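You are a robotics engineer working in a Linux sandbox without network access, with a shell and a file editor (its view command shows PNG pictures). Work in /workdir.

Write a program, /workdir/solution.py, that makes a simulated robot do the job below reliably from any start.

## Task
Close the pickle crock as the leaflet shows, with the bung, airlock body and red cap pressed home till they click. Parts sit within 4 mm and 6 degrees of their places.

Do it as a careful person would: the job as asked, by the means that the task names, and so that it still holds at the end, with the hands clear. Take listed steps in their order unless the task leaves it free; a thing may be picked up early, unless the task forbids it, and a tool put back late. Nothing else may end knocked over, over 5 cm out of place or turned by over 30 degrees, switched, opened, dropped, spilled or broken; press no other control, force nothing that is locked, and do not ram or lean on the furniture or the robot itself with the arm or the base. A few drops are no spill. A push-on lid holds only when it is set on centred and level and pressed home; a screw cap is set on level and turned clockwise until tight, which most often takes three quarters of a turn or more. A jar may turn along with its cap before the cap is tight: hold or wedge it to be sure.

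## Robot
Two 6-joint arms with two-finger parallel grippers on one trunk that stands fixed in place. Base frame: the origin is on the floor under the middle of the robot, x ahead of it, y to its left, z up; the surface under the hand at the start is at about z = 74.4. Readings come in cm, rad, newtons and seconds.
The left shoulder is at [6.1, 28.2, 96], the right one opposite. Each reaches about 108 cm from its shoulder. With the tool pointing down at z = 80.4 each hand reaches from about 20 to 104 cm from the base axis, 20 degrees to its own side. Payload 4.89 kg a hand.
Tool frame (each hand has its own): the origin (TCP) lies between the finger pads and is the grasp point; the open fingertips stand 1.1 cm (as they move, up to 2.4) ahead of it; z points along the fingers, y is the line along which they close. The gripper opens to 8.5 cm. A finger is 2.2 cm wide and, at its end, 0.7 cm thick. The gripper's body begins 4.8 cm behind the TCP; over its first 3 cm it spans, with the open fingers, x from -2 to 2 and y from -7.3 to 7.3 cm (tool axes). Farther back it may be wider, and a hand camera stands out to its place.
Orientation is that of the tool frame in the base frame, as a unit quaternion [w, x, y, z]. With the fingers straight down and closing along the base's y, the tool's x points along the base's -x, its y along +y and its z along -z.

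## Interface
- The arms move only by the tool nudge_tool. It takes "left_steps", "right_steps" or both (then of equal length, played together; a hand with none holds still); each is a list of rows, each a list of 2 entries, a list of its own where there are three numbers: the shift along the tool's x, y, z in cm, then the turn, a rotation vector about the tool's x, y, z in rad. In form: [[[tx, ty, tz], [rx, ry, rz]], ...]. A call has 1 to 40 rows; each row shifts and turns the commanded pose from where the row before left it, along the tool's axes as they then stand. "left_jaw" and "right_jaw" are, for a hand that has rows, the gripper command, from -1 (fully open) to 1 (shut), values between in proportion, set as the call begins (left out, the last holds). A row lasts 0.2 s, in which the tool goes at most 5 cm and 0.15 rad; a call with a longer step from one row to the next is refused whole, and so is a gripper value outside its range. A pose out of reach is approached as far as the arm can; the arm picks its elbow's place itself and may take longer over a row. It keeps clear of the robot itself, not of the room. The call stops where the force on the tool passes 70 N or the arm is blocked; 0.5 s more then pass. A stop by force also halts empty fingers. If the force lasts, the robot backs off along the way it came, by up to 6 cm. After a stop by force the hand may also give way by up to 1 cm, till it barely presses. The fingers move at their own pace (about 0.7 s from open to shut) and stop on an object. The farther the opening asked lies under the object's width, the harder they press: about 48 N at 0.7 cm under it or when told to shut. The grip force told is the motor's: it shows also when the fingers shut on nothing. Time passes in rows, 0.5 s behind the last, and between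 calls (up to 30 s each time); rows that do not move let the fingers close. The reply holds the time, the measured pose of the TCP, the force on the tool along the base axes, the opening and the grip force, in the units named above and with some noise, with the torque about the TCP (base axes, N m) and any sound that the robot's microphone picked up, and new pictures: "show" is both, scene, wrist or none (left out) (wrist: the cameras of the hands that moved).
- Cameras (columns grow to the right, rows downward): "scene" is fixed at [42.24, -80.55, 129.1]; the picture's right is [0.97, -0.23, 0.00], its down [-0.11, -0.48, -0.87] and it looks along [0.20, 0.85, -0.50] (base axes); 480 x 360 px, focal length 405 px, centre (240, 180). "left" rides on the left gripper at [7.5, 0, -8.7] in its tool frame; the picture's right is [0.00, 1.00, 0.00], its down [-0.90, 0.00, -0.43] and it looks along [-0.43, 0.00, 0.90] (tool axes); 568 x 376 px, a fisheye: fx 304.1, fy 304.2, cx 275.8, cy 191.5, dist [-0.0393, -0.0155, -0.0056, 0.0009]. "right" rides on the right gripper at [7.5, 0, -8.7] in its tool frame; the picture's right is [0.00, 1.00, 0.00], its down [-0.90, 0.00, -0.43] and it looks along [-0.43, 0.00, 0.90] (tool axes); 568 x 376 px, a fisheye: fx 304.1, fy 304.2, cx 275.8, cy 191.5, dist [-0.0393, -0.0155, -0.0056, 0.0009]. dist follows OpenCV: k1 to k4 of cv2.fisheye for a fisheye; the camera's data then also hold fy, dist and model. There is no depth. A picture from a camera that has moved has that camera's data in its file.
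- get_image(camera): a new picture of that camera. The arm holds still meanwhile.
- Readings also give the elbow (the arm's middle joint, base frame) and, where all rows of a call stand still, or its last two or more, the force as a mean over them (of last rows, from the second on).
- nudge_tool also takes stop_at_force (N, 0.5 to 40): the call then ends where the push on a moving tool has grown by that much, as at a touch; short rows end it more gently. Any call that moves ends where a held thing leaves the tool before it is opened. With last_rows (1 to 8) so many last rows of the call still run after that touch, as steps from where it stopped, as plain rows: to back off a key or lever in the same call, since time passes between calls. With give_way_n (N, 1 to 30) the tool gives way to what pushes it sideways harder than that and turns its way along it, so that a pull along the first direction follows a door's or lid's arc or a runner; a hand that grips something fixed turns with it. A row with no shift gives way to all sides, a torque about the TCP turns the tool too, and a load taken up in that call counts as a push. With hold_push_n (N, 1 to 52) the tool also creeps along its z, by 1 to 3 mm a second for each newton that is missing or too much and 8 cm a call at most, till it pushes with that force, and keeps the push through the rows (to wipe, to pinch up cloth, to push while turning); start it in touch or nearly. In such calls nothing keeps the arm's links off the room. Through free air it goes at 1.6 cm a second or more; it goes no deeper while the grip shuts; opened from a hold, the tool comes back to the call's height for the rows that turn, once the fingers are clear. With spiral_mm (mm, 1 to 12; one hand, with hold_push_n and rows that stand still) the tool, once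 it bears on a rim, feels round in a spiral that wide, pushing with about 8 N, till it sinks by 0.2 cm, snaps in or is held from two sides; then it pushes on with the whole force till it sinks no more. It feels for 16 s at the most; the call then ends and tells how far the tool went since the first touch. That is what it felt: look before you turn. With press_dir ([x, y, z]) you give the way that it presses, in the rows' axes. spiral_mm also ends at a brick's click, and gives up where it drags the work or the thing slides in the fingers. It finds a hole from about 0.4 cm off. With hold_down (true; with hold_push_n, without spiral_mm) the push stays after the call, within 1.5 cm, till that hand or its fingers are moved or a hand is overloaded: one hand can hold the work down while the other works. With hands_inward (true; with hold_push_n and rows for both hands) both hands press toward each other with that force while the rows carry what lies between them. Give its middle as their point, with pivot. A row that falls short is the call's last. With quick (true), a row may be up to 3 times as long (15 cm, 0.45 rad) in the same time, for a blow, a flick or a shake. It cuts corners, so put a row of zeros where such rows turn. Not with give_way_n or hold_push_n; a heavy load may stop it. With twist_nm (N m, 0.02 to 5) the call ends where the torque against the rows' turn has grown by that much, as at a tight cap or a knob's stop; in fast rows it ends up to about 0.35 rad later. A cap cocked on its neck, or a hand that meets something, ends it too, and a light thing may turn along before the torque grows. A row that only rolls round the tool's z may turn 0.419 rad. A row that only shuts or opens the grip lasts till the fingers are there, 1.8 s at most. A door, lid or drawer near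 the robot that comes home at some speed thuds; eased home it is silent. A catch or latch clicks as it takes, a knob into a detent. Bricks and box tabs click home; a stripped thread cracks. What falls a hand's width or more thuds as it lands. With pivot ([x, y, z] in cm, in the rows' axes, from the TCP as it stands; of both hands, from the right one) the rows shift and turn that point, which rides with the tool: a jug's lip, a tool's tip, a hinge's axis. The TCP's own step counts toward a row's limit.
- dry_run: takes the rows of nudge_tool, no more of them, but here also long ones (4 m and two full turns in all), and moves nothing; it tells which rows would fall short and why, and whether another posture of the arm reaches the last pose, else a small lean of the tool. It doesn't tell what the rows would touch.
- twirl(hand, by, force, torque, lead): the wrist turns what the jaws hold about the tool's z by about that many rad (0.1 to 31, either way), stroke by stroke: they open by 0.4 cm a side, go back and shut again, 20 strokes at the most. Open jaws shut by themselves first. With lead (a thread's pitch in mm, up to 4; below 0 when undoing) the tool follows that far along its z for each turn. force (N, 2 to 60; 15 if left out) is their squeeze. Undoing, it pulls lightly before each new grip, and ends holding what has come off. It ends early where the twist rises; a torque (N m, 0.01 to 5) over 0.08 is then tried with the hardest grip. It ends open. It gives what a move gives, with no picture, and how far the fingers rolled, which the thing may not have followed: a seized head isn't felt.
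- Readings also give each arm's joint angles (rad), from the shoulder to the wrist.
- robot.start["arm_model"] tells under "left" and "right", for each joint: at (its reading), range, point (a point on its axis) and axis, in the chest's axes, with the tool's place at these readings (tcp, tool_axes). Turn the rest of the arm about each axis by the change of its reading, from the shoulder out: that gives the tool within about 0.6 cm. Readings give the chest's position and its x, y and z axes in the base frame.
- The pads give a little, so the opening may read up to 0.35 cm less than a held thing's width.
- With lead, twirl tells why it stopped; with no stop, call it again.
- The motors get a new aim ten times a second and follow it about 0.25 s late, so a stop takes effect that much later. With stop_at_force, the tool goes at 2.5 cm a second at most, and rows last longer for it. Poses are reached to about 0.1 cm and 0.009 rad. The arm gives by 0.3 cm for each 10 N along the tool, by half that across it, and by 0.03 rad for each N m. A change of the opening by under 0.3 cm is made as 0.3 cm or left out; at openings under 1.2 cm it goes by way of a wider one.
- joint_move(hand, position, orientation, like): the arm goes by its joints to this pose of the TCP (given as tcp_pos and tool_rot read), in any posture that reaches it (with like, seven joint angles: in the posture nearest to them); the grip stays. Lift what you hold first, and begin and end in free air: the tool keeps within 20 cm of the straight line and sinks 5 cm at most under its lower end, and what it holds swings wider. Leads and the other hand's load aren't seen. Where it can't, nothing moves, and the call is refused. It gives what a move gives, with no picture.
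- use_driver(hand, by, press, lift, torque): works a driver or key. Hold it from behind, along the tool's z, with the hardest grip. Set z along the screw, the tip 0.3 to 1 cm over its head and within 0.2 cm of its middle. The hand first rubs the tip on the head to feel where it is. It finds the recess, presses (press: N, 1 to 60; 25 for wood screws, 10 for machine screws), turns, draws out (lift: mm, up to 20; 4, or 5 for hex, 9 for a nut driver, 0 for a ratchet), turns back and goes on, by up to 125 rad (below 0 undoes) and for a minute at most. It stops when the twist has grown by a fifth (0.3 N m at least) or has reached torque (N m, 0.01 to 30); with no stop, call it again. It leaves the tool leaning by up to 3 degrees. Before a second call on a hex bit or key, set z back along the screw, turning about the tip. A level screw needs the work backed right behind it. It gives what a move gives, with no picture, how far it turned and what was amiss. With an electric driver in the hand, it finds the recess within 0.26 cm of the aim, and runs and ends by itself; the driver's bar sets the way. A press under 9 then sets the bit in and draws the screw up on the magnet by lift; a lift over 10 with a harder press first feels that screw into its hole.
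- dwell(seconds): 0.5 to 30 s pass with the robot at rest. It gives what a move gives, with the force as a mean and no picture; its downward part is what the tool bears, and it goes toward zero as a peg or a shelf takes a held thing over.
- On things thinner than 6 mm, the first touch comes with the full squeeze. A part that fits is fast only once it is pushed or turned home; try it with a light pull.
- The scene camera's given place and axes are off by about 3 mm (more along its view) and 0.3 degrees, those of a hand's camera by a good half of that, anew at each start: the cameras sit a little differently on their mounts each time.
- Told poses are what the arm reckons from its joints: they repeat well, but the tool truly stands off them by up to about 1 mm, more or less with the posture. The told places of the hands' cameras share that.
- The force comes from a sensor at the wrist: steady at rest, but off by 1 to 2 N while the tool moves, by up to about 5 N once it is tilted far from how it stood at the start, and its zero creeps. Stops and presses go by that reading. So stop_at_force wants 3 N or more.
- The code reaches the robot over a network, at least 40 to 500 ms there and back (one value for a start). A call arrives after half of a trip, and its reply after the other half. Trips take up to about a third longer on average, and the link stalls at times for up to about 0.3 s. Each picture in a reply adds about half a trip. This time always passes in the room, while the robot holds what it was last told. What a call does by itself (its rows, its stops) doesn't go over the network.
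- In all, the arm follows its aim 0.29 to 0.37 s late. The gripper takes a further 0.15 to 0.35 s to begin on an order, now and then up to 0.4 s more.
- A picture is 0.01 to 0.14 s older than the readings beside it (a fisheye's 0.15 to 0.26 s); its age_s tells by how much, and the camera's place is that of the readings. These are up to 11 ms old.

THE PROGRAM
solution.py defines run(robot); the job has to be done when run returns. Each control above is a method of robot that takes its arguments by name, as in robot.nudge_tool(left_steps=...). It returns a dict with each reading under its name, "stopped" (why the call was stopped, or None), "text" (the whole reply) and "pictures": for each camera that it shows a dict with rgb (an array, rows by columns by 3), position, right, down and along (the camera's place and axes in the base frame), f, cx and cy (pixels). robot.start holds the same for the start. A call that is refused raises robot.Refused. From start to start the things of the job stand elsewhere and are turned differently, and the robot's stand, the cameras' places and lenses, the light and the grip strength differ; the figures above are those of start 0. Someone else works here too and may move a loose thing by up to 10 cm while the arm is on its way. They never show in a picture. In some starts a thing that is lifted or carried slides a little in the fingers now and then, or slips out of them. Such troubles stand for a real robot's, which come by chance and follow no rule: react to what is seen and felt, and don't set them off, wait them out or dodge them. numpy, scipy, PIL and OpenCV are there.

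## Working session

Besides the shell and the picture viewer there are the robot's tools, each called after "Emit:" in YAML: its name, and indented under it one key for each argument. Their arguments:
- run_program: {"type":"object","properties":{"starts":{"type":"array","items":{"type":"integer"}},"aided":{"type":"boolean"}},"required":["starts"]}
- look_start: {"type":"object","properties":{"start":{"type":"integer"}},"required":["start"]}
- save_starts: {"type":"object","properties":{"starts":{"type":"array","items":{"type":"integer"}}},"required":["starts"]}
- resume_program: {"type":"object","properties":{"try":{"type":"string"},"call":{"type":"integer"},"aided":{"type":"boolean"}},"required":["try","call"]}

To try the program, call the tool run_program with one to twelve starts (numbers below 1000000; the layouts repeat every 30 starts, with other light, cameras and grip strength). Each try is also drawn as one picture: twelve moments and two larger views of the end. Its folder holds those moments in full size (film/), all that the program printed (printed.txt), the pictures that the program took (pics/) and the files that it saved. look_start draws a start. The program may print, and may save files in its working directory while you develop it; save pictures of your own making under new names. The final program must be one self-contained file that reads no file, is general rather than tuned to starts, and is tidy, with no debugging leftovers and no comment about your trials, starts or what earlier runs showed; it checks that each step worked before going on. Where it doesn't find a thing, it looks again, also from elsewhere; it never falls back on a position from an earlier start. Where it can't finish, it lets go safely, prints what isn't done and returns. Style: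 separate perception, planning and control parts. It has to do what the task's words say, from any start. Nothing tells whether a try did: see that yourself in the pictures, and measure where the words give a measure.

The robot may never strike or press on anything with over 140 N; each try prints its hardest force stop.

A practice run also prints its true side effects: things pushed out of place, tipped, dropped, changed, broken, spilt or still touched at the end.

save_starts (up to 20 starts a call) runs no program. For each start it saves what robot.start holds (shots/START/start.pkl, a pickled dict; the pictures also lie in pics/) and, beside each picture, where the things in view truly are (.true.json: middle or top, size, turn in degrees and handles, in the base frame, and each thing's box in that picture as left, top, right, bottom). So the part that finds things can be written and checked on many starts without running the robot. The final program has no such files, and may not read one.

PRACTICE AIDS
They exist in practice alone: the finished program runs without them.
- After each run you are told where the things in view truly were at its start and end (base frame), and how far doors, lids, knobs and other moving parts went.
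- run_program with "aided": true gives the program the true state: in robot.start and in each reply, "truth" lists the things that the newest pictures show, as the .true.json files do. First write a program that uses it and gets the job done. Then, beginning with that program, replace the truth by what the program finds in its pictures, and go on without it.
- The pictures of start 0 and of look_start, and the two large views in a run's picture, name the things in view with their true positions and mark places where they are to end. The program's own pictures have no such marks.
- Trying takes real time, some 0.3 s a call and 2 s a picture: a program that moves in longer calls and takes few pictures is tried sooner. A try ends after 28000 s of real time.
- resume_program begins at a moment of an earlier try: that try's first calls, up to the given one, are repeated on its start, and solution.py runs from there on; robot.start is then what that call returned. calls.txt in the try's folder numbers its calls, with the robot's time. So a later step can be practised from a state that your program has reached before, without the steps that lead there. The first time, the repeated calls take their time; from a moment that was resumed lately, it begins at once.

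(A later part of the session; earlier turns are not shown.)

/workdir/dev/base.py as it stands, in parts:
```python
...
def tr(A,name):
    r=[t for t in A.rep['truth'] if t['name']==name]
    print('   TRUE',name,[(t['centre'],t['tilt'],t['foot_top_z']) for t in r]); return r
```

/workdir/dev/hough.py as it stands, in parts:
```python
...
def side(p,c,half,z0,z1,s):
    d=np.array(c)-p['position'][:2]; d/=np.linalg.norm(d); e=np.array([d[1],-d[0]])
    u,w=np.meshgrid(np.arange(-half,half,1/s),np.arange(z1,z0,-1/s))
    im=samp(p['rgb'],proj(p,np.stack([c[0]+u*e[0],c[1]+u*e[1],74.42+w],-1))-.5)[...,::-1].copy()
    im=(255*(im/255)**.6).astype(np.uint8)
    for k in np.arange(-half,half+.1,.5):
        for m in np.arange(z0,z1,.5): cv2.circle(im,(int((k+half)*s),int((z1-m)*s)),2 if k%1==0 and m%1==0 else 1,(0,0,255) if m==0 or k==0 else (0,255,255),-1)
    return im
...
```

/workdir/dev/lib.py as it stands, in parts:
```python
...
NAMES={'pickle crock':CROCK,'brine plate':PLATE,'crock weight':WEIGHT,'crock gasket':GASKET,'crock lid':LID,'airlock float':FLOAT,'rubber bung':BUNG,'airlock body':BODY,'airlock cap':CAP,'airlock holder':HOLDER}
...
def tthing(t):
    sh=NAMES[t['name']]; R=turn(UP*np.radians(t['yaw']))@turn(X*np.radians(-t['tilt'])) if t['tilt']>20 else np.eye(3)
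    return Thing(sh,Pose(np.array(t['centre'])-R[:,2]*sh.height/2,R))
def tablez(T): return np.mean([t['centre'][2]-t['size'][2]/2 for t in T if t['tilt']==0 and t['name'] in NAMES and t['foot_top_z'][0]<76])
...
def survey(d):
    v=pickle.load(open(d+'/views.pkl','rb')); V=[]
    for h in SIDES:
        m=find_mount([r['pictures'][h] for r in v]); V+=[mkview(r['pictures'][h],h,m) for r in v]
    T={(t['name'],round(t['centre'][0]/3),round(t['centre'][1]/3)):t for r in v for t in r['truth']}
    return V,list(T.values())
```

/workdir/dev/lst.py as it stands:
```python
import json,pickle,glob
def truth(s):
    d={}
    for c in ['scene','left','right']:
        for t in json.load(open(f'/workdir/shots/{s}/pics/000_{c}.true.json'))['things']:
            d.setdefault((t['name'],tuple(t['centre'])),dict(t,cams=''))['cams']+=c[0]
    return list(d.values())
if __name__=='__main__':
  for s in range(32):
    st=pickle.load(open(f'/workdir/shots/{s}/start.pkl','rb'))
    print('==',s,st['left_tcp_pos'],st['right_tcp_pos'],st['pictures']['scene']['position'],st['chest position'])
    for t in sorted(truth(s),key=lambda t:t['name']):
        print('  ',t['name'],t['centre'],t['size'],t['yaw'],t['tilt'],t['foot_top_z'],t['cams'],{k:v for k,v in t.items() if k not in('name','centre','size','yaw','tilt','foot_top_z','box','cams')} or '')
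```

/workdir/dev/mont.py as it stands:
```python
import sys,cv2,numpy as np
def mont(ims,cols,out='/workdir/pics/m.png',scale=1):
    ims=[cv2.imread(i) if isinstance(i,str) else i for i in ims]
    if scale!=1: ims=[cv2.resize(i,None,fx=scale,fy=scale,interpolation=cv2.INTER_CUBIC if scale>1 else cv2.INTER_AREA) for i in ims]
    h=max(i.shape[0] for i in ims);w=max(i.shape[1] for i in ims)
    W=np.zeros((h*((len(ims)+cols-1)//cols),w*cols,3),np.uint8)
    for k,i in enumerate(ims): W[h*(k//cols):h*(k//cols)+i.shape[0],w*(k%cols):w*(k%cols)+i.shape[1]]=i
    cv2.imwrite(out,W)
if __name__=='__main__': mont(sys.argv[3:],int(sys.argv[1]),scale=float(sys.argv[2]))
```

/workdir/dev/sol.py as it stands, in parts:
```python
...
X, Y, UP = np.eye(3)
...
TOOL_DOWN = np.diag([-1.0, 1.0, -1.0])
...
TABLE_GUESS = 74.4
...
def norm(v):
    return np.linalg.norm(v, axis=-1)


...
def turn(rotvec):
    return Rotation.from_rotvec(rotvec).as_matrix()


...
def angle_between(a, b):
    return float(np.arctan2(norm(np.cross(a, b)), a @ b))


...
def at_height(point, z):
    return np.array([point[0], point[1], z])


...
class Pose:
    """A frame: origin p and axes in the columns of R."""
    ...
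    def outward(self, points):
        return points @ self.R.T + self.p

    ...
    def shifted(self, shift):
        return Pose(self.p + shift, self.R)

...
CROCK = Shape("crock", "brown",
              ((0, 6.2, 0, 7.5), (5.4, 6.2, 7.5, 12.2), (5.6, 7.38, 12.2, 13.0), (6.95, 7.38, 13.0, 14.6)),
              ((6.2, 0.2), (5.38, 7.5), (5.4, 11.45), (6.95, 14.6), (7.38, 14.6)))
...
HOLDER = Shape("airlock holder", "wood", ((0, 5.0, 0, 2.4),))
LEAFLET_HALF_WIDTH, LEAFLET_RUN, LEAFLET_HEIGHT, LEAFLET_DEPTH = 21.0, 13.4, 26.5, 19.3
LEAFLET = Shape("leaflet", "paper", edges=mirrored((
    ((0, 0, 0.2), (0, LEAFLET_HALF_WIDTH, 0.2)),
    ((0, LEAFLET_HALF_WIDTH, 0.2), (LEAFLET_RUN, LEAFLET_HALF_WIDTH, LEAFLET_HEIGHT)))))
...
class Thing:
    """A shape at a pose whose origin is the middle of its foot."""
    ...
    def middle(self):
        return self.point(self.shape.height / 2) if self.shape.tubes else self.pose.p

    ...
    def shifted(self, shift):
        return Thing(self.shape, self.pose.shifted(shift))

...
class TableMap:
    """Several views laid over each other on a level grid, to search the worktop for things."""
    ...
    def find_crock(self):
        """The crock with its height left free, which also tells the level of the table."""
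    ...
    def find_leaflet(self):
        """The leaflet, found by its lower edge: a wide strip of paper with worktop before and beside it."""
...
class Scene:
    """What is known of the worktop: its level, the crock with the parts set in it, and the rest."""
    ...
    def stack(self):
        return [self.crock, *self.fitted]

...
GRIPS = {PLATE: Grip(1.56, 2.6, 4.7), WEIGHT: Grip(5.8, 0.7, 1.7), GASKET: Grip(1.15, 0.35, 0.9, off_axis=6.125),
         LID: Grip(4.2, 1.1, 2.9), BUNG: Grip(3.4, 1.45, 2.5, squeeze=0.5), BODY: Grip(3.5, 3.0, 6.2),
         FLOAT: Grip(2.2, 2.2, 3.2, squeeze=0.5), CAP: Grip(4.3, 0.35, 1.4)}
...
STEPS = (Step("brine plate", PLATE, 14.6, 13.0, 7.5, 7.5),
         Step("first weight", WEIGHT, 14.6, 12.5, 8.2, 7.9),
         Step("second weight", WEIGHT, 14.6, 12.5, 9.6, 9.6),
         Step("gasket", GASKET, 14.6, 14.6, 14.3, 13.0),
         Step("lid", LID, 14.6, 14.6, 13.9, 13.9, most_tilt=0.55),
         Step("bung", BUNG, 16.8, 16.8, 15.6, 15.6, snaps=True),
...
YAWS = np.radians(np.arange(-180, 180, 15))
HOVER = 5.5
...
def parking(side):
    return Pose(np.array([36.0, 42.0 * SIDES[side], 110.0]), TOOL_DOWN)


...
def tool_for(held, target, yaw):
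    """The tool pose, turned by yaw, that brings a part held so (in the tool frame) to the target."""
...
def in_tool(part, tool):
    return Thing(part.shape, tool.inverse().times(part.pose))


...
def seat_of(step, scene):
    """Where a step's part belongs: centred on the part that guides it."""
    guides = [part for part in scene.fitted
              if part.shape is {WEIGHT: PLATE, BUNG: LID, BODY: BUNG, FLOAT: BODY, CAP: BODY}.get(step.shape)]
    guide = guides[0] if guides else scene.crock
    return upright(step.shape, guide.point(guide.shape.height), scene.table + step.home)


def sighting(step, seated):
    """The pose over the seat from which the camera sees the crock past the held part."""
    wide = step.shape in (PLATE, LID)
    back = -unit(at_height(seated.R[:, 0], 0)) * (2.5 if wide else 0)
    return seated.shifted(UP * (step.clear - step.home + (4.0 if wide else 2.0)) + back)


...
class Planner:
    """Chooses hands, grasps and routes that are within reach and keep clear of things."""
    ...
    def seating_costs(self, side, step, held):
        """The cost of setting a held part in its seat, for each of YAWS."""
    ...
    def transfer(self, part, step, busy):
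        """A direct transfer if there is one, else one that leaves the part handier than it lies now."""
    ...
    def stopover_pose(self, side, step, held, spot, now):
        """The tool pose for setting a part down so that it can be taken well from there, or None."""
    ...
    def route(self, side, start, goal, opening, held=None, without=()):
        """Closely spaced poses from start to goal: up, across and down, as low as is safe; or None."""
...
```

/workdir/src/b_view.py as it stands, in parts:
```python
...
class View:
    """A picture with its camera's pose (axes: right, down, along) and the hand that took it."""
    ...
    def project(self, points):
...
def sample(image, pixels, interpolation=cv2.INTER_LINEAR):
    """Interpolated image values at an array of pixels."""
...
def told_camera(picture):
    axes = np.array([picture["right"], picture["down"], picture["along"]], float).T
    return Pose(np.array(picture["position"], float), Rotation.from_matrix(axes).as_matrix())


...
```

View /workdir/start0/pics/000_scene.png

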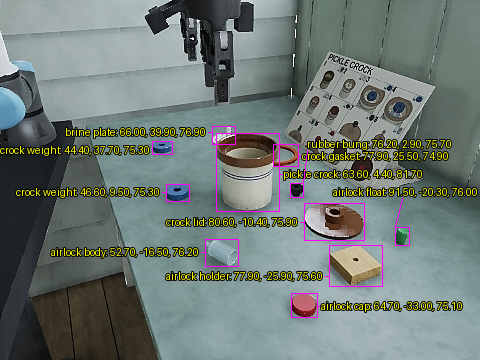

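```bash
cd /workdir && ls pics runs/003_start0/pics runs/005_start0/pics | head -80; cat runs/006_start0/printed.txt | cut -c1-200 | head -90
```

```text
pics:
m.png
m2.png

runs/003_start0/pics:
000_left.json
000_left.png
000_right.json
000_right.png
000_scene.json
000_scene.png
003_left.json
003_left.png
006_left.json
006_left.png
008_left.json
008_left.png
010_left.json
010_left.png
012_left.json
012_left.png
015_left.json
015_left.png
017_left.json
017_left.png

runs/005_start0/pics:
000_left.json
000_left.png
000_right.json
000_right.png
000_scene.json
000_scene.png
005_left.json
005_left.png
006_right.json
006_right.png
010_left.json
010_left.png
011_right.json
011_right.png
013_left.json
013_left.png
014_right.json
014_right.png
017_left.json
017_left.png
018_right.json
018_right.png
020_left.json
020_left.png
021_right.json
021_right.png
024_left.json
024_left.png
025_right.json
025_right.png
027_left.json
027_left.png
028_right.json
028_right.png
031_left.json
031_left.png
032_right.json
032_right.png
034_left.json
034_left.png
035_right.json
035_right.png
== brine plate
l 1.6 p [ 66.    39.93 103.35] e [ 0.    0.03 -0.07] [-0.006  0.006  0.   ] F [ 0.4 -0.4  0. ] T [ 0.05  0.03 -0.01] w 3.6 0.1 
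l 6.1 p [65.94 39.95 79.56] e [-0.06  0.05 -0.06] [ 0.004 -0.002  0.   ] F [0.2 0.4 0.7] T [-0.05  0.09  0.02] w 1.57 47.6 
l 8.1 p [ 66.    39.94 100.62] e [ 0.    0.04 -2.8 ] [ 0.004 -0.002  0.   ] F [-0.1  0.1 -0.4] T [-0.02 -0.03  0.  ] w 0.0 36.9 ['heard: thud', 'stopped in row 6 (left hand): the held thing left the t
   TRUE brine plate [([66.2, 39.9, 76.9], 0, [74.4, 79.4])]
l 14.8 p [63.61  4.44 95.06] e [ 0.01  0.04 -0.06] [-0.002  0.     0.   ] F [ 0.3 -0.2  0.4] T [0.03 0.05 0.  ] w 0.0 37.4 
   TRUE brine plate [([66.2, 39.9, 76.9], 0, [74.4, 79.4])]
l 21.3 p [63.59  4.43 84.52] e [-0.01  0.03 -0.1 ] [0. 0. 0.] F [0.9 0.8 1. ] T [-0.12  0.12  0.02] w 0.0 37.5 
  bottom at 4.901974026033216
   TRUE brine plate [([66.2, 39.9, 76.9], 0, [74.4, 79.4])]
l 22.8 p [63.58  4.43 84.52] e [-0.02  0.03 -0.1 ] [0. 0. 0.] F [0.8 0.7 1. ] T [-0.1   0.11  0.02] w 2.39 0.0 
l 24.7 p [ 63.58   4.43 103.39] e [-0.02  0.03 -0.03] [-0.002  0.     0.   ] F [ 0.3  0.4 -0.1] T [-0.05  0.04 -0.03] w 2.39 0.0 
   TRUE brine plate [([66.2, 39.9, 76.9], 0, [74.4, 79.4])]
== crock weight
l 27.4 p [ 46.75   9.41 103.54] e [ 0.15 -0.09  0.12] [0.002 0.    0.   ] F [-0.2  0.6  0.9] T [-0.08 -0.05  0.  ] w 7.88 0.0 
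l 32.8 p [46.59  9.47 76.81] e [-0.01 -0.03 -0.05] [ 0.002 -0.002  0.   ] F [0.9 0.1 0.6] T [-0.01  0.11  0.  ] w 5.6 47.6 
l 34.8 p [ 46.65   9.65 103.34] e [ 0.05  0.15 -0.08] [0.002 0.    0.002] F [ 0.   0.4 -0.4] T [-0.05 -0.02 -0.02] w 5.6 47.6 
   TRUE crock weight [([46.6, 9.6, 101.8], 0, [101.0, 102.7]), ([44.4, 37.7, 75.3], 0, [74.4, 76.1])]
l 40.0 p [63.61  4.45 92.42] e [0.01 0.05 0.06] [-0.004  0.006  0.   ] F [ 0.3 -0.1 -0.3] T [0.01 0.04 0.  ] w 5.6 47.6 
   TRUE crock weight [([63.6, 4.4, 90.9], 1, [90.0, 91.8]), ([44.4, 37.7, 75.3], 0, [74.4, 76.1])]
l 45.0 p [63.61  4.41 85.1 ] e [0.01 0.01 3.24] [ 0.002  0.006 -0.008] F [-0.1  1.5  0.3] T [-0.1  -0.02 -0.01] w 5.6 46.8 ["stopped in row 21 (left hand): the force on the tool changed by as much as 
  bottom at 8.242872924971167
   TRUE crock weight [([63.6, 4.4, 83.5], 0, [82.7, 84.4]), ([44.4, 37.7, 75.3], 0, [74.4, 76.1])]
l 47.0 p [63.61  4.41 85.11] e [0.01 0.01 3.25] [ 0.     0.004 -0.008] F [-0.5  0.1  1. ] T [-0.01 -0.06 -0.02] w 6.32 0.2 
l 48.9 p [ 63.58   4.4  103.38] e [-0.02  0.   -0.04] [0.    0.004 0.002] F [-0.3  0.1 -0.1] T [-0.01 -0.04 -0.02] w 6.32 0.0 
   TRUE crock weight [([63.6, 4.4, 82.8], 0, [81.9, 83.6]), ([44.4, 37.7, 75.3], 0, [74.4, 76.1])]
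== crock weight
l 51.8 p [ 44.31  37.62 103.33] e [-0.09 -0.08 -0.09] [-0.002 -0.006  0.002] F [ 0.1 -0.6  0.4] T [ 0.09  0.   -0.02] w 7.85 0.0 
l 57.1 p [44.45 37.69 76.86] e [ 0.05 -0.01  0.  ] [-0.006 -0.006  0.002] F [ 0.1 -0.1  0.5] T [-0.01 -0.01  0.  ] w 5.76 46.8 
l 59.2 p [ 44.4   37.62 103.37] e [ 0.   -0.08 -0.05] [ 0.002 -0.002  0.002] F [-0.5 -0.4 -2.1] T [ 0.06 -0.09 -0.01] w 5.76 47.7 
   TRUE crock weight [([63.6, 4.4, 82.8], 0, [81.9, 83.6]), ([44.4, 37.6, 101.8], 0, [100.9, 102.6])]
l 64.6 p [63.65  4.37 92.4 ] e [ 0.05 -0.03  0.04] [ 0.    -0.002  0.002] F [-0.3 -0.1 -0.7] T [ 0.01 -0.07  0.  ] w 5.76 47.3 
   TRUE crock weight [([63.6, 4.4, 82.8], 0, [81.9, 83.6]), ([63.6, 4.3, 90.8], 0, [89.9, 91.7])]
l 69.0 p [63.69  4.35 86.09] e [ 0.09 -0.05  4.23] [-0.002 -0.002  0.002] F [0.9 0.7 2. ] T [-0.06  0.12  0.  ] w 5.76 47.5 ["stopped in row 19 (left hand): the force on the tool changed by as much as
  bottom at 9.232872924971176
   TRUE crock weight [([63.6, 4.4, 82.8], 0, [81.9, 83.6]), ([63.7, 4.3, 84.5], 0, [83.6, 85.3])]
l 70.6 p [63.68  4.39 86.09] e [ 0.08 -0.01  4.23] [ 0.    -0.002  0.002] F [0.6 0.3 0.6] T [-0.04  0.07  0.  ] w 6.28 0.1 
l 72.2 p [ 63.58   4.42 103.37] e [-0.02  0.02 -0.05] [0.    0.002 0.002] F [ 0.4 -0.5 -0.3] T [ 0.06  0.03 -0.01] w 6.28 0.1 
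   TRUE crock weight [([63.6, 4.4, 82.8], 0, [81.9, 83.6]), ([63.7, 4.4, 84.5], 0, [83.6, 85.3])]
== crock gasket
l 74.5 p [ 77.95  31.57 103.49] e [ 0.05 -0.03  0.07] [-0.002  0.004  0.002] F [ 0.1 -0.5 -0.5] T [ 0.06 -0.02  0.  ] w 3.17 0.0 
l 79.5 p [77.89 31.67 77.08] e [-0.01  0.07  0.01] [ 0.002  0.    -0.004] F [ 0.3 -0.4  0.7] T [0.07 0.05 0.  ] w 1.08 47.7 
l 81.5 p [ 77.93  31.62 103.37] e [ 0.03  0.02 -0.05] [-0.002  0.     0.004] F [ 0.4 -0.3 -1.3] T [ 0.05  0.05 -0.01] w 1.08 47.4 
   TRUE crock gasket [([77.9, 25.5, 101.2], 0, [100.7, 101.7])]
l 86.2 p [63.62 10.51 92.54] e [ 0.02  0.01 -0.03] [0.008 0.    0.004] F [ 0.1  0.  -0.3] T [0.03 0.   0.01] w 1.08 47.6 
   TRUE crock gasket [([63.6, 4.4, 90.3], 0, [89.8, 90.8])]
l 88.0 p [63.62 10.5  91.51] e [0.02 0.   3.44] [0.002 0.002 0.004] F [ 0.6 -0.7  0.5] T [0.16 0.02 0.  ] w 1.08 47.8 ["stopped in row 5 (left hand): the force on the tool changed by as much as was as
  bottom at 14.440219302464357
   TRUE crock gasket [([63.6, 4.4, 89.3], 0, [88.8, 89.8])]
l 89.5 p [63.62 10.5  91.51] e [0.02 0.   3.44] [0.    0.002 0.004] F [ 0.5 -0.7  0.3] T [0.1  0.07 0.  ] w 2.03 0.0 
l 91.0 p [ 63.54  10.53 103.41] e [-0.06  0.03 -0.01] [ 0.    -0.004 -0.006] F [ 0.5 -0.1 -0.3] T [ 0.02  0.07 -0.02] w 2.03 0.1 
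   TRUE crock gasket [([63.6, 4.5, 87.9], 0, [87.4, 88.3])]
== crock lid
r 95.8 p [ 80.56 -10.34 103.32] e [-0.04  0.06 -0.1 ] [0.    0.002 0.002] F [-0.2  0.6 -0.1] T [-0.11 -0.03  0.02] w 6.25 0.0 
r 101.2 p [ 80.62 -10.38  77.89] e [0.02 0.02 0.06] [0.    0.002 0.002] F [-1.6 -0.7  1.4] T [0.26 0.04 0.1 ] w 4.12 47.4 
r 103.3 p [ 80.45 -10.44 103.35] e [-0.15 -0.04 -0.07] [ 0.002 -0.004 -0.008] F [-0.2 -0.3 -3.3] T [ 0.03 -0.04 -0.01] w 4.12 47.7 
   TRUE crock lid [([80.4, -10.5, 101.3], 0, [99.8, 102.8])]
r 107.7 p [63.64  4.4  93.27] e [ 0.04  0.   -0.06] [-0.002  0.002  0.   ] F [-0.5  0.1 -2.8] T [-0.03 -0.05  0.  ] w 4.12 48.0 
   TRUE crock lid [([63.6, 4.4, 91.2], 0, [89.8, 92.7])]
r 109.8 p [63.62  4.36 91.83] e [ 0.02 -0.04  3.  ] [-0.002  0.002  0.   ] F [-1.  -0.2 -1.9] T [ 0.08 -0.1   0.04] w 4.03 47.6 ["stopped in row 7 (right hand): the force on the tool changed by as muc
  bottom at 13.997514172353817
   TRUE crock lid [([63.6, 4.3, 89.8], 0, [88.3, 91.2])]
r 111.2 p [63.62  4.36 91.84] e [ 0.02 -0.04  3.01] [-0.002  0.002  0.   ] F [-0.4 -0.3 -0.1] T [ 0.04 -0.04  0.01] w 5.0 0.0 
r 112.6 p [ 63.54   4.37 103.4 ] e [-0.06 -0.03 -0.02] [ 0.    -0.002  0.   ] F [-0.6  0.1 -0.3] T [-0.02 -0.06 -0.03] w 5.0 0.1 
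   TRUE crock lid [([63.6, 4.3, 89.8], 0, [88.3, 91.2])]
== rubber bung
r 116.9 p [ 76.23   3.01 103.37] e [ 0.03  0.11 -0.05] [0.    0.    0.005] F [-0.6  0.1 -0.5] T [-0.03 -0.09  0.  ] w 5.4 0.0 
r 121.4 p [76.19  2.83 78.05] e [-0.01 -0.07 -0.02] [-0.005 -0.002  0.005] F [-0.4  0.3  0.8] T [-0.02 -0.04  0.01] w 2.36 47.8 
r 123.4 p [ 76.16   2.88 103.41] e [-0.04 -0.02 -0.01] [ 0.001  0.002 -0.004] F [-0.5  0.1 -0.4] T [-0.02 -0.03 -0.01] w 2.36 47.5 
   TRUE rubber bung [([76.1, 2.9, 101.0], 0, [99.8, 102.3])]
r 130.0 p [63.52  4.42 95.6 ] e [-0.08  0.02  0.03] [0.004 0.    0.004] F [-0.4  0.1 -0.1] T [-0.01 -0.03  0.01] w 3.28 47.9 
   TRUE rubber bung [([63.6, 4.4, 93.3], 0, [92.0, 94.5])]
r 131.9 p [63.6   4.41 94.49] e [0.   0.01 3.42] [ 0.002 -0.002  0.004] F [-0.8 -0.1 -0.4] T [ 0.   -0.02  0.02] w 3.28 47.3 ["stopped in row 6 (right hand): the force on the tool changed by as much a
  bottom at 16.417545180905066
   TRUE rubber bung [([63.7, 4.4, 92.2], 0, [90.9, 93.4])]
r 134.4 p [63.52  4.4  94.17] e [-0.08  0.    3.1 ] [-0.006  0.     0.004] F [-5.7 -1.6 15. ] T [-0.08  0.15  0.  ] w 3.28 47.7 
  bottom at 16.097545180905072
   TRUE rubber bung [([63.6, 4.4, 91.8], 0, [90.6, 93.1])]
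r 136.9 p [63.53  4.41 93.6 ] e [-0.07  0.01  2.53] [-0.004 -0.004  0.004] F [-6.6 -2.8 26.4] T [-0.04  0.18  0.  ] w 3.28 47.8 ['heard: snap']
  bottom at 15.527545180905065
   TRUE rubber bung [([63.6, 4.4, 91.3], 0, [90.0, 92.5])]
r 139.3 p [63.53  4.41 93.53] e [-0.07  0.01  2.46] [ 0.    -0.01   0.004] F [-8.7 -5.7 46.3] T [-0.12  0.24  0.01] w 3.28 48.2 
  bottom at 15.457545180905072
   TRUE rubber bung [([63.7, 4.4, 91.3], 0, [90.0, 92.5])]
r 141.6 p [63.53  4.41 93.54] e [-0.07  0.01  2.47] [ 0.    -0.01   0.004] F [-0.2  0.3  0. ] T [-0.04 -0.01 -0.01] w 4.19 0.1 
r 143.0 p [ 63.74   4.44 101.04] e [ 0.14  0.04 -2.38] [ 0.     0.01  -0.004] F [-0.3 -0.1  0. ] T [ 0.02  0.   -0.01] w 4.19 0.0 
   TRUE rubber bung [([63.7, 4.4, 91.3], 0, [90.0, 92.5])]
```

```bash
cd /workdir/dev && cat > l3.py <<'E'
from lib import *
ims=[]
for d in sorted(glob.glob('/workdir/runs/008*')):
    V,T=survey(d); c=TableMap(V,TABLE_GUESS).find_crock()
    lf=TableMap(V,c.pose.p[2],[c]).find_leaflet()
    u,v=np.meshgrid(np.linspace(21,-21,420),np.linspace(1,0,297))
    P=lf.pose.outward(np.stack([v*LEAFLET_RUN,u,v*LEAFLET_HEIGHT],-1))
    r=pickle.load(open(d+'/views.pkl','rb'))
    pic=r[-1]['pictures']['scene']; S=View(pic,told_camera(pic))
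    ims.append(sample(pic['rgb'],S.project(P),cv2.INTER_CUBIC)[...,::-1])
mont(ims,4)
E
python l3.py
```

```text
(no output)
```

View /workdir/pics/m.png

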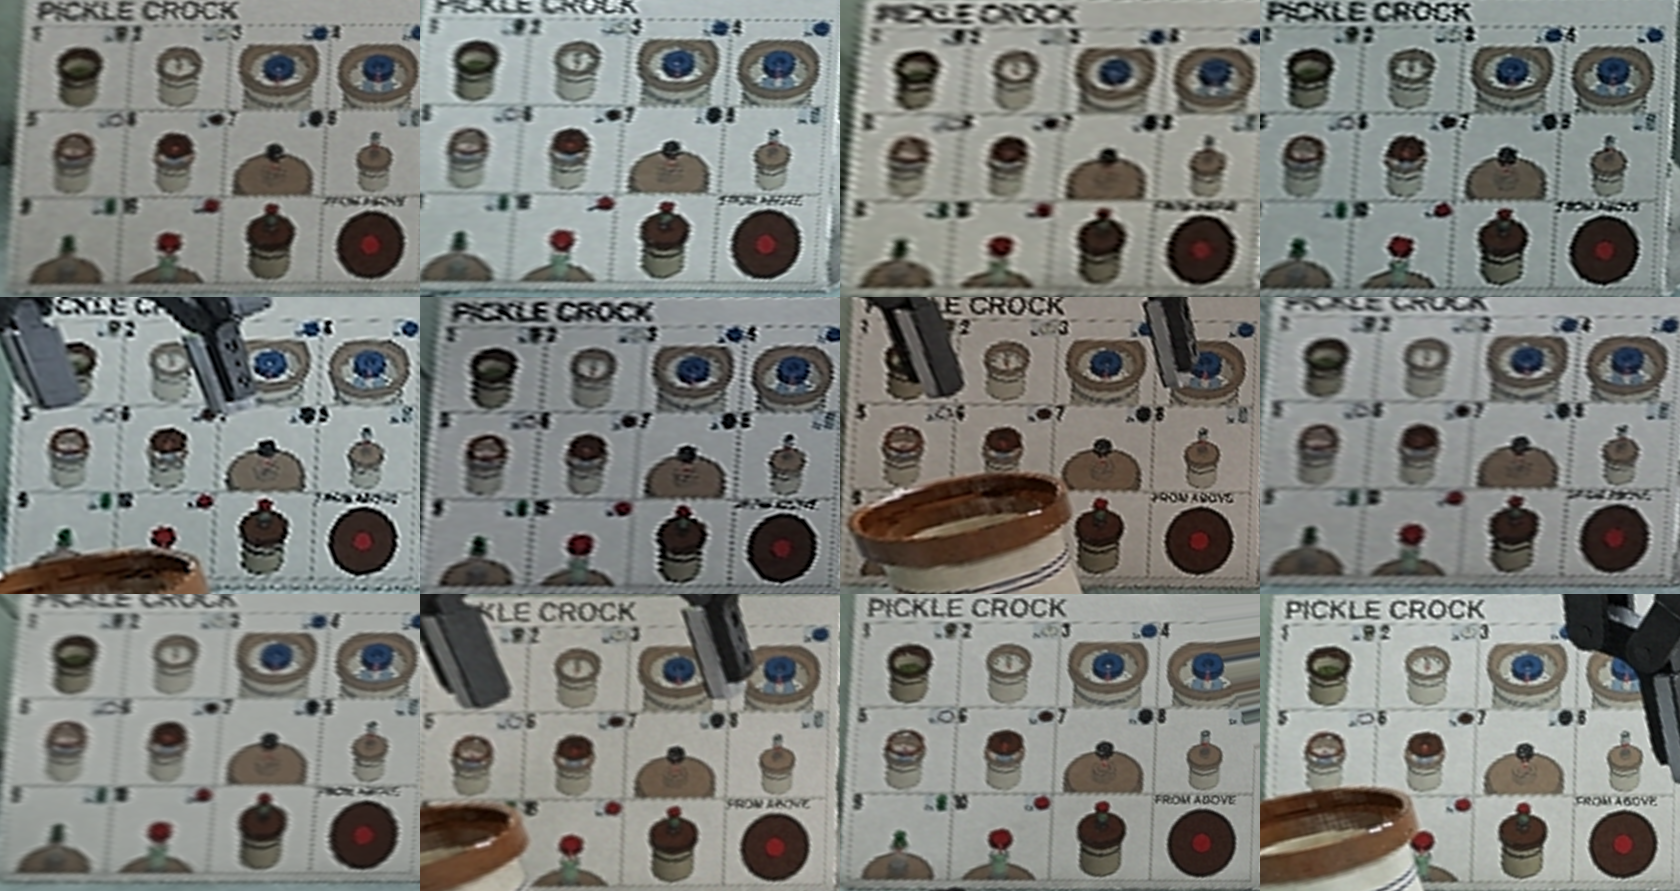

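```bash
cd /workdir/dev && python - <<'E'
from mont import *
import glob
mont(sorted(glob.glob('/workdir/runs/003_start0/pics/0[01][1-9]_left.png'))[:4],2,out='/workdir/pics/m2.png',scale=1.3)
E
```

```text
(no output)
```

```bash
cd /workdir/dev && cat >> lib.py <<'E'
from lst import truth
def true_scene(s):
    T=truth(s); z=tablez(T)
    things=[tthing(t) for t in T if t['name'] in NAMES]
    fx=[t for t in things if t.shape is HOLDER]
    for t in T:
        if 'leaf' in t['name']:
            R=turn(UP*np.radians(t['yaw']+90)); fx.append(Thing(LEAFLET,Pose(at_height(np.array(t['centre'])-R[:,0]*9.65,z),R)))
    crock=[t for t in things if t.shape is CROCK][0]
    g=np.array([[x,y,z] for x in np.arange(44,100,2.4) for y in np.arange(-50,52,2.4)]); g=g[norm((g-crock.pose.p)[:,:2])<40]
    return Scene(z,crock,[],[t for t in things if t.shape not in (CROCK,HOLDER)],fx,g), pickle.load(open(f'/workdir/shots/{s}/start.pkl','rb'))
def yt(R):
    z=R[:,2]; y=R[:,1]; yaw=np.arctan2(-y[0],y[1]); Q=turn(-UP*yaw)@R@TOOL_DOWN
    return f'y{np.degrees(yaw):.0f} t{np.degrees(np.arctan2(Q[0,2],Q[2,2])):.0f}'
E
cat > t4.py <<'E'
from lib import *
for s in range(int(sys.argv[1]),30,2):
    sc,st=true_scene(s); P=Planner(st); P.scene=sc; out=f'{s:2d} '; t0=time.time(); busy=None
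    for step in STEPS:
        parts=[p for p in sc.loose if p.shape is step.shape]
        if not parts: out+=f'|{step.name[-4:]} unseen'; sc.fitted.append(seat_of(step,sc)); continue
        part=parts[0]; tr=P.transfer(part,step,busy)
        if tr is None: out+=f'|{step.name[-4:]} NONE!!! {part.middle[:2]}'
        else:
            busy=tr.side; held=in_tool(part,tr.grasp); w=GRIPS[step.shape].width
            r1=P.route(tr.side,parking(tr.side),tr.grasp.shifted(UP*HOVER),w+1.6)
            sc.loose.remove(part)
            if tr.stopover:
                pose=P.stopover_pose(tr.side,step,held,tr.stopover,tr.grasp); goal=pose and pose.shifted(UP*HOVER)
            else:
                c=P.seating_costs(tr.side,step,held); goal=sighting(step,tool_for(held,seat_of(step,sc),YAWS[c.argmin()]))
            r2=goal and P.route(tr.side,tr.grasp.shifted(UP*HOVER),goal,w,held)
            odd=tr.stopover or not r1 or not r2 or angle_between(tr.grasp.axis,-UP)>.1
            out+=f'|{step.name[-4:]} {tr.side[0]}'+(f' {yt(tr.grasp.R)} {"via"+str(tr.stopover.middle[:2].round()) if tr.stopover else ""}>{goal and yt(goal.R)} {r1 and len(r1)} {r2 and len(r2)}' if odd else '')
        sc.fitted.append(seat_of(step,sc))
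    print(out,f'{time.time()-t0:.1f}s',flush=True)
E
export OMP_NUM_THREADS=1; (python t4.py 0 > /tmp/a.txt 2>&1 & sleep 1; python t4.py 1 > /tmp/b.txt 2>&1; wait); cat /tmp/a.txt /tmp/b.txt | sort -n
```

```text
 0 |late l|ight l|ight l|sket l|lid r|bung r y135 t-20 via[ 63. -16.]>y105 t-20 55 14|body r y-52 t52 >y30 t-38 37 47|loat r| cap r 3.6s
 1 |late l|ight l y30 t0 >y-0 t0 34 None|ight l|sket l y15 t0 >y-0 t0 35 None|lid l y-15 t-10 >y-0 t-10 45 18|bung l|body l y-37 t30 >y-0 t-60 38 41|loat l| cap l 5.4s
 2 |late r|ight r|ight l y-15 t-10 via[63. 17.]>y-15 t-10 46 19|sket l|lid r|bung r|body r y84 t45 >y15 t-45 43 43|loat r| cap r 3.4s
 3 |late r|ight l|ight l|sket l|lid r|bung r|body l y-70 t0 via[56. 22.]>y-60 t0 44 31|loat l| cap l 3.0s
 4 |late r|ight l|ight l|sket l|lid r|bung r|body r y-91 t52 >y15 t-38 47 51|loat r| cap r 2.9s
 5 |late l|ight l|ight l|sket l|lid r|bung r|body r y-28 t-30 >y-45 t60 44 38|loat l| cap r 2.3s
 6 |late r|ight r|ight r|sket r|lid r|bung r|body r y-0 t-20 >y15 t70 39 39|loat l| cap r 2.5s
 7 |late l|ight l|ight l|sket l y15 t0 >y-0 t0 39 None|lid l y-15 t-10 >y-0 t-10 46 18|bung l y-30 t-20 via[56. 22.]>y-30 t-20 34 12|body l y-113 t45 >y-0 t-45 51 53|loat l| cap l 4.0s
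 8 |late r|ight r|ight l|sket l|lid r|bung r|body r y33 t0 via[ 44. -31.]>y30 t0 42 24|loat r| cap r 3.0s
 9 |late l|ight l|ight l|sket l|lid r|bung l y-135 t-20 via[56. 20.]>y-105 t-20 55 29|body l y-38 t-45 >y45 t45 51 48|loat l| cap l 3.5s
10 |late l|ight l|ight l|sket l|lid l|bung r y15 t-10 via[75. -4.]>y15 t-10 46 9|body r y-74 t52 >y30 t-38 43 51|loat r| cap r y30 t-38 via[73. -7.]>y30 t-38 53 17 2.8s
11 |late l|ight l|ight l|sket l|lid r|bung r|body r y5 t38 >y30 t-52 31 41|loat r| cap r 2.6s
12 |late r|ight l y-15 t0 via[66. 12.]>y-15 t0 41 10|ight l y-15 t-10 via[66. 12.]>y-15 t-10 46 17|sket r|lid r|bung r|body r y45 t-30 via[61. -9.]>y45 t-30 39 7|loat r| cap r 3.7s
13 |late l|ight l|ight l|sket l|lid l|bung l|body l y38 t52 >y-30 t-38 46 46|loat r| cap r 2.9s
14 |late r|ight l|ight l|sket l|lid r|bung l y-30 t-10 via[75. -2.]>y-60 t-10 47 11|body r y11 t-20 >y-15 t70 48 40|loat r| cap r 2.9s
15 |late r|ight r|ight l|sket l|lid r|bung r|body r y-78 t52 >y15 t-38 43 46|loat r| cap r 2.8s
16 |late l|ight l|ight l|sket l|lid l|bung l|body l y41 t38 >y-15 t-52 50 42|loat l| cap r 2.9s
17 |late r|ight l|ight l|sket l|lid r|bung r|body r y66 t20 >y30 t-70 41 42|loat r y60 t-30 via[ 56. -21.]>y60 t-30 34 8| cap r 3.3s
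18 |late l|ight l y30 t0 >y-15 t0 31 None|ight l|sket l|lid l|bung l y-15 t-20 via[54. 22.]>y-15 t-20 32 7|body r y80 t0 via[63. -7.]>y75 t0 43 16|loat l| cap l 4.8s
19 |late l|ight l|ight l|sket l|lid r y-0 t-10 >y15 t-10 45 20|bung r|body r y-77 t52 >y15 t-38 44 49|loat r| cap r 2.8s
20 |late r|ight l|ight l|sket l|lid l|bung l|body l y47 t38 >y-15 t-52 55 43|loat l| cap l 3.1s
21 |late l|ight l|ight l|sket l|lid l y-30 t-10 >y-15 t-10 49 19|bung l|body l y-23 t-45 >y60 t45 48 48|loat l| cap l 2.9s
22 |late l|ight l|ight l y15 t0 >y-15 t0 34 None|sket l|lid l|bung r y30 t-20 via[70. -9.]>y30 t-20 49 16|body r y-82 t30 >y30 t-60 46 52|loat l| cap l 3.9s
23 |late r|ight r|ight l|sket l|lid r|bung r|body r y137 t52 >y15 t-38 58 52|loat r| cap r 2.9s
24 |late l|ight l|ight l|sket l|lid r y15 t-30 >y30 t-30 51 18|bung l y-60 t-38 via[68. -4.]>y-60 t-38 49 33|body l y-14 t-45 >y75 t45 34 49|loat l| cap l 2.5s
25 |late r|ight l|ight l|sket l|lid r|bung r|body r y30 t45 >y15 t-45 31 37|loat r| cap r 2.6s
26 |late l|ight l|ight l|sket l|lid r|bung r|body r y-83 t30 via[ 63. -16.]>y-75 t30 46 18|loat r| cap r 3.1s
27 |late l|ight l|ight l|sket l|lid l y-30 t-20 >y-15 t-20 49 17|bung r y-0 t-10 via[66. -7.]>y-0 t-10 45 20|body r y-110 t52 >y30 t-38 52 55|loat l| cap l 2.8s
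28 |late r|ight r|ight l|sket l|lid l|bung l y-135 t-20 via[54. 24.]>y-105 t-20 55 30|body r y39 t0 via[ 56. -21.]>y30 t0 42 19|loat r| cap r 4.0s
29 |late r|ight r|ight l|sket l|lid r|bung r|body r y114 t52 >y15 t-38 51 47|loat r| cap r 3.0s
```

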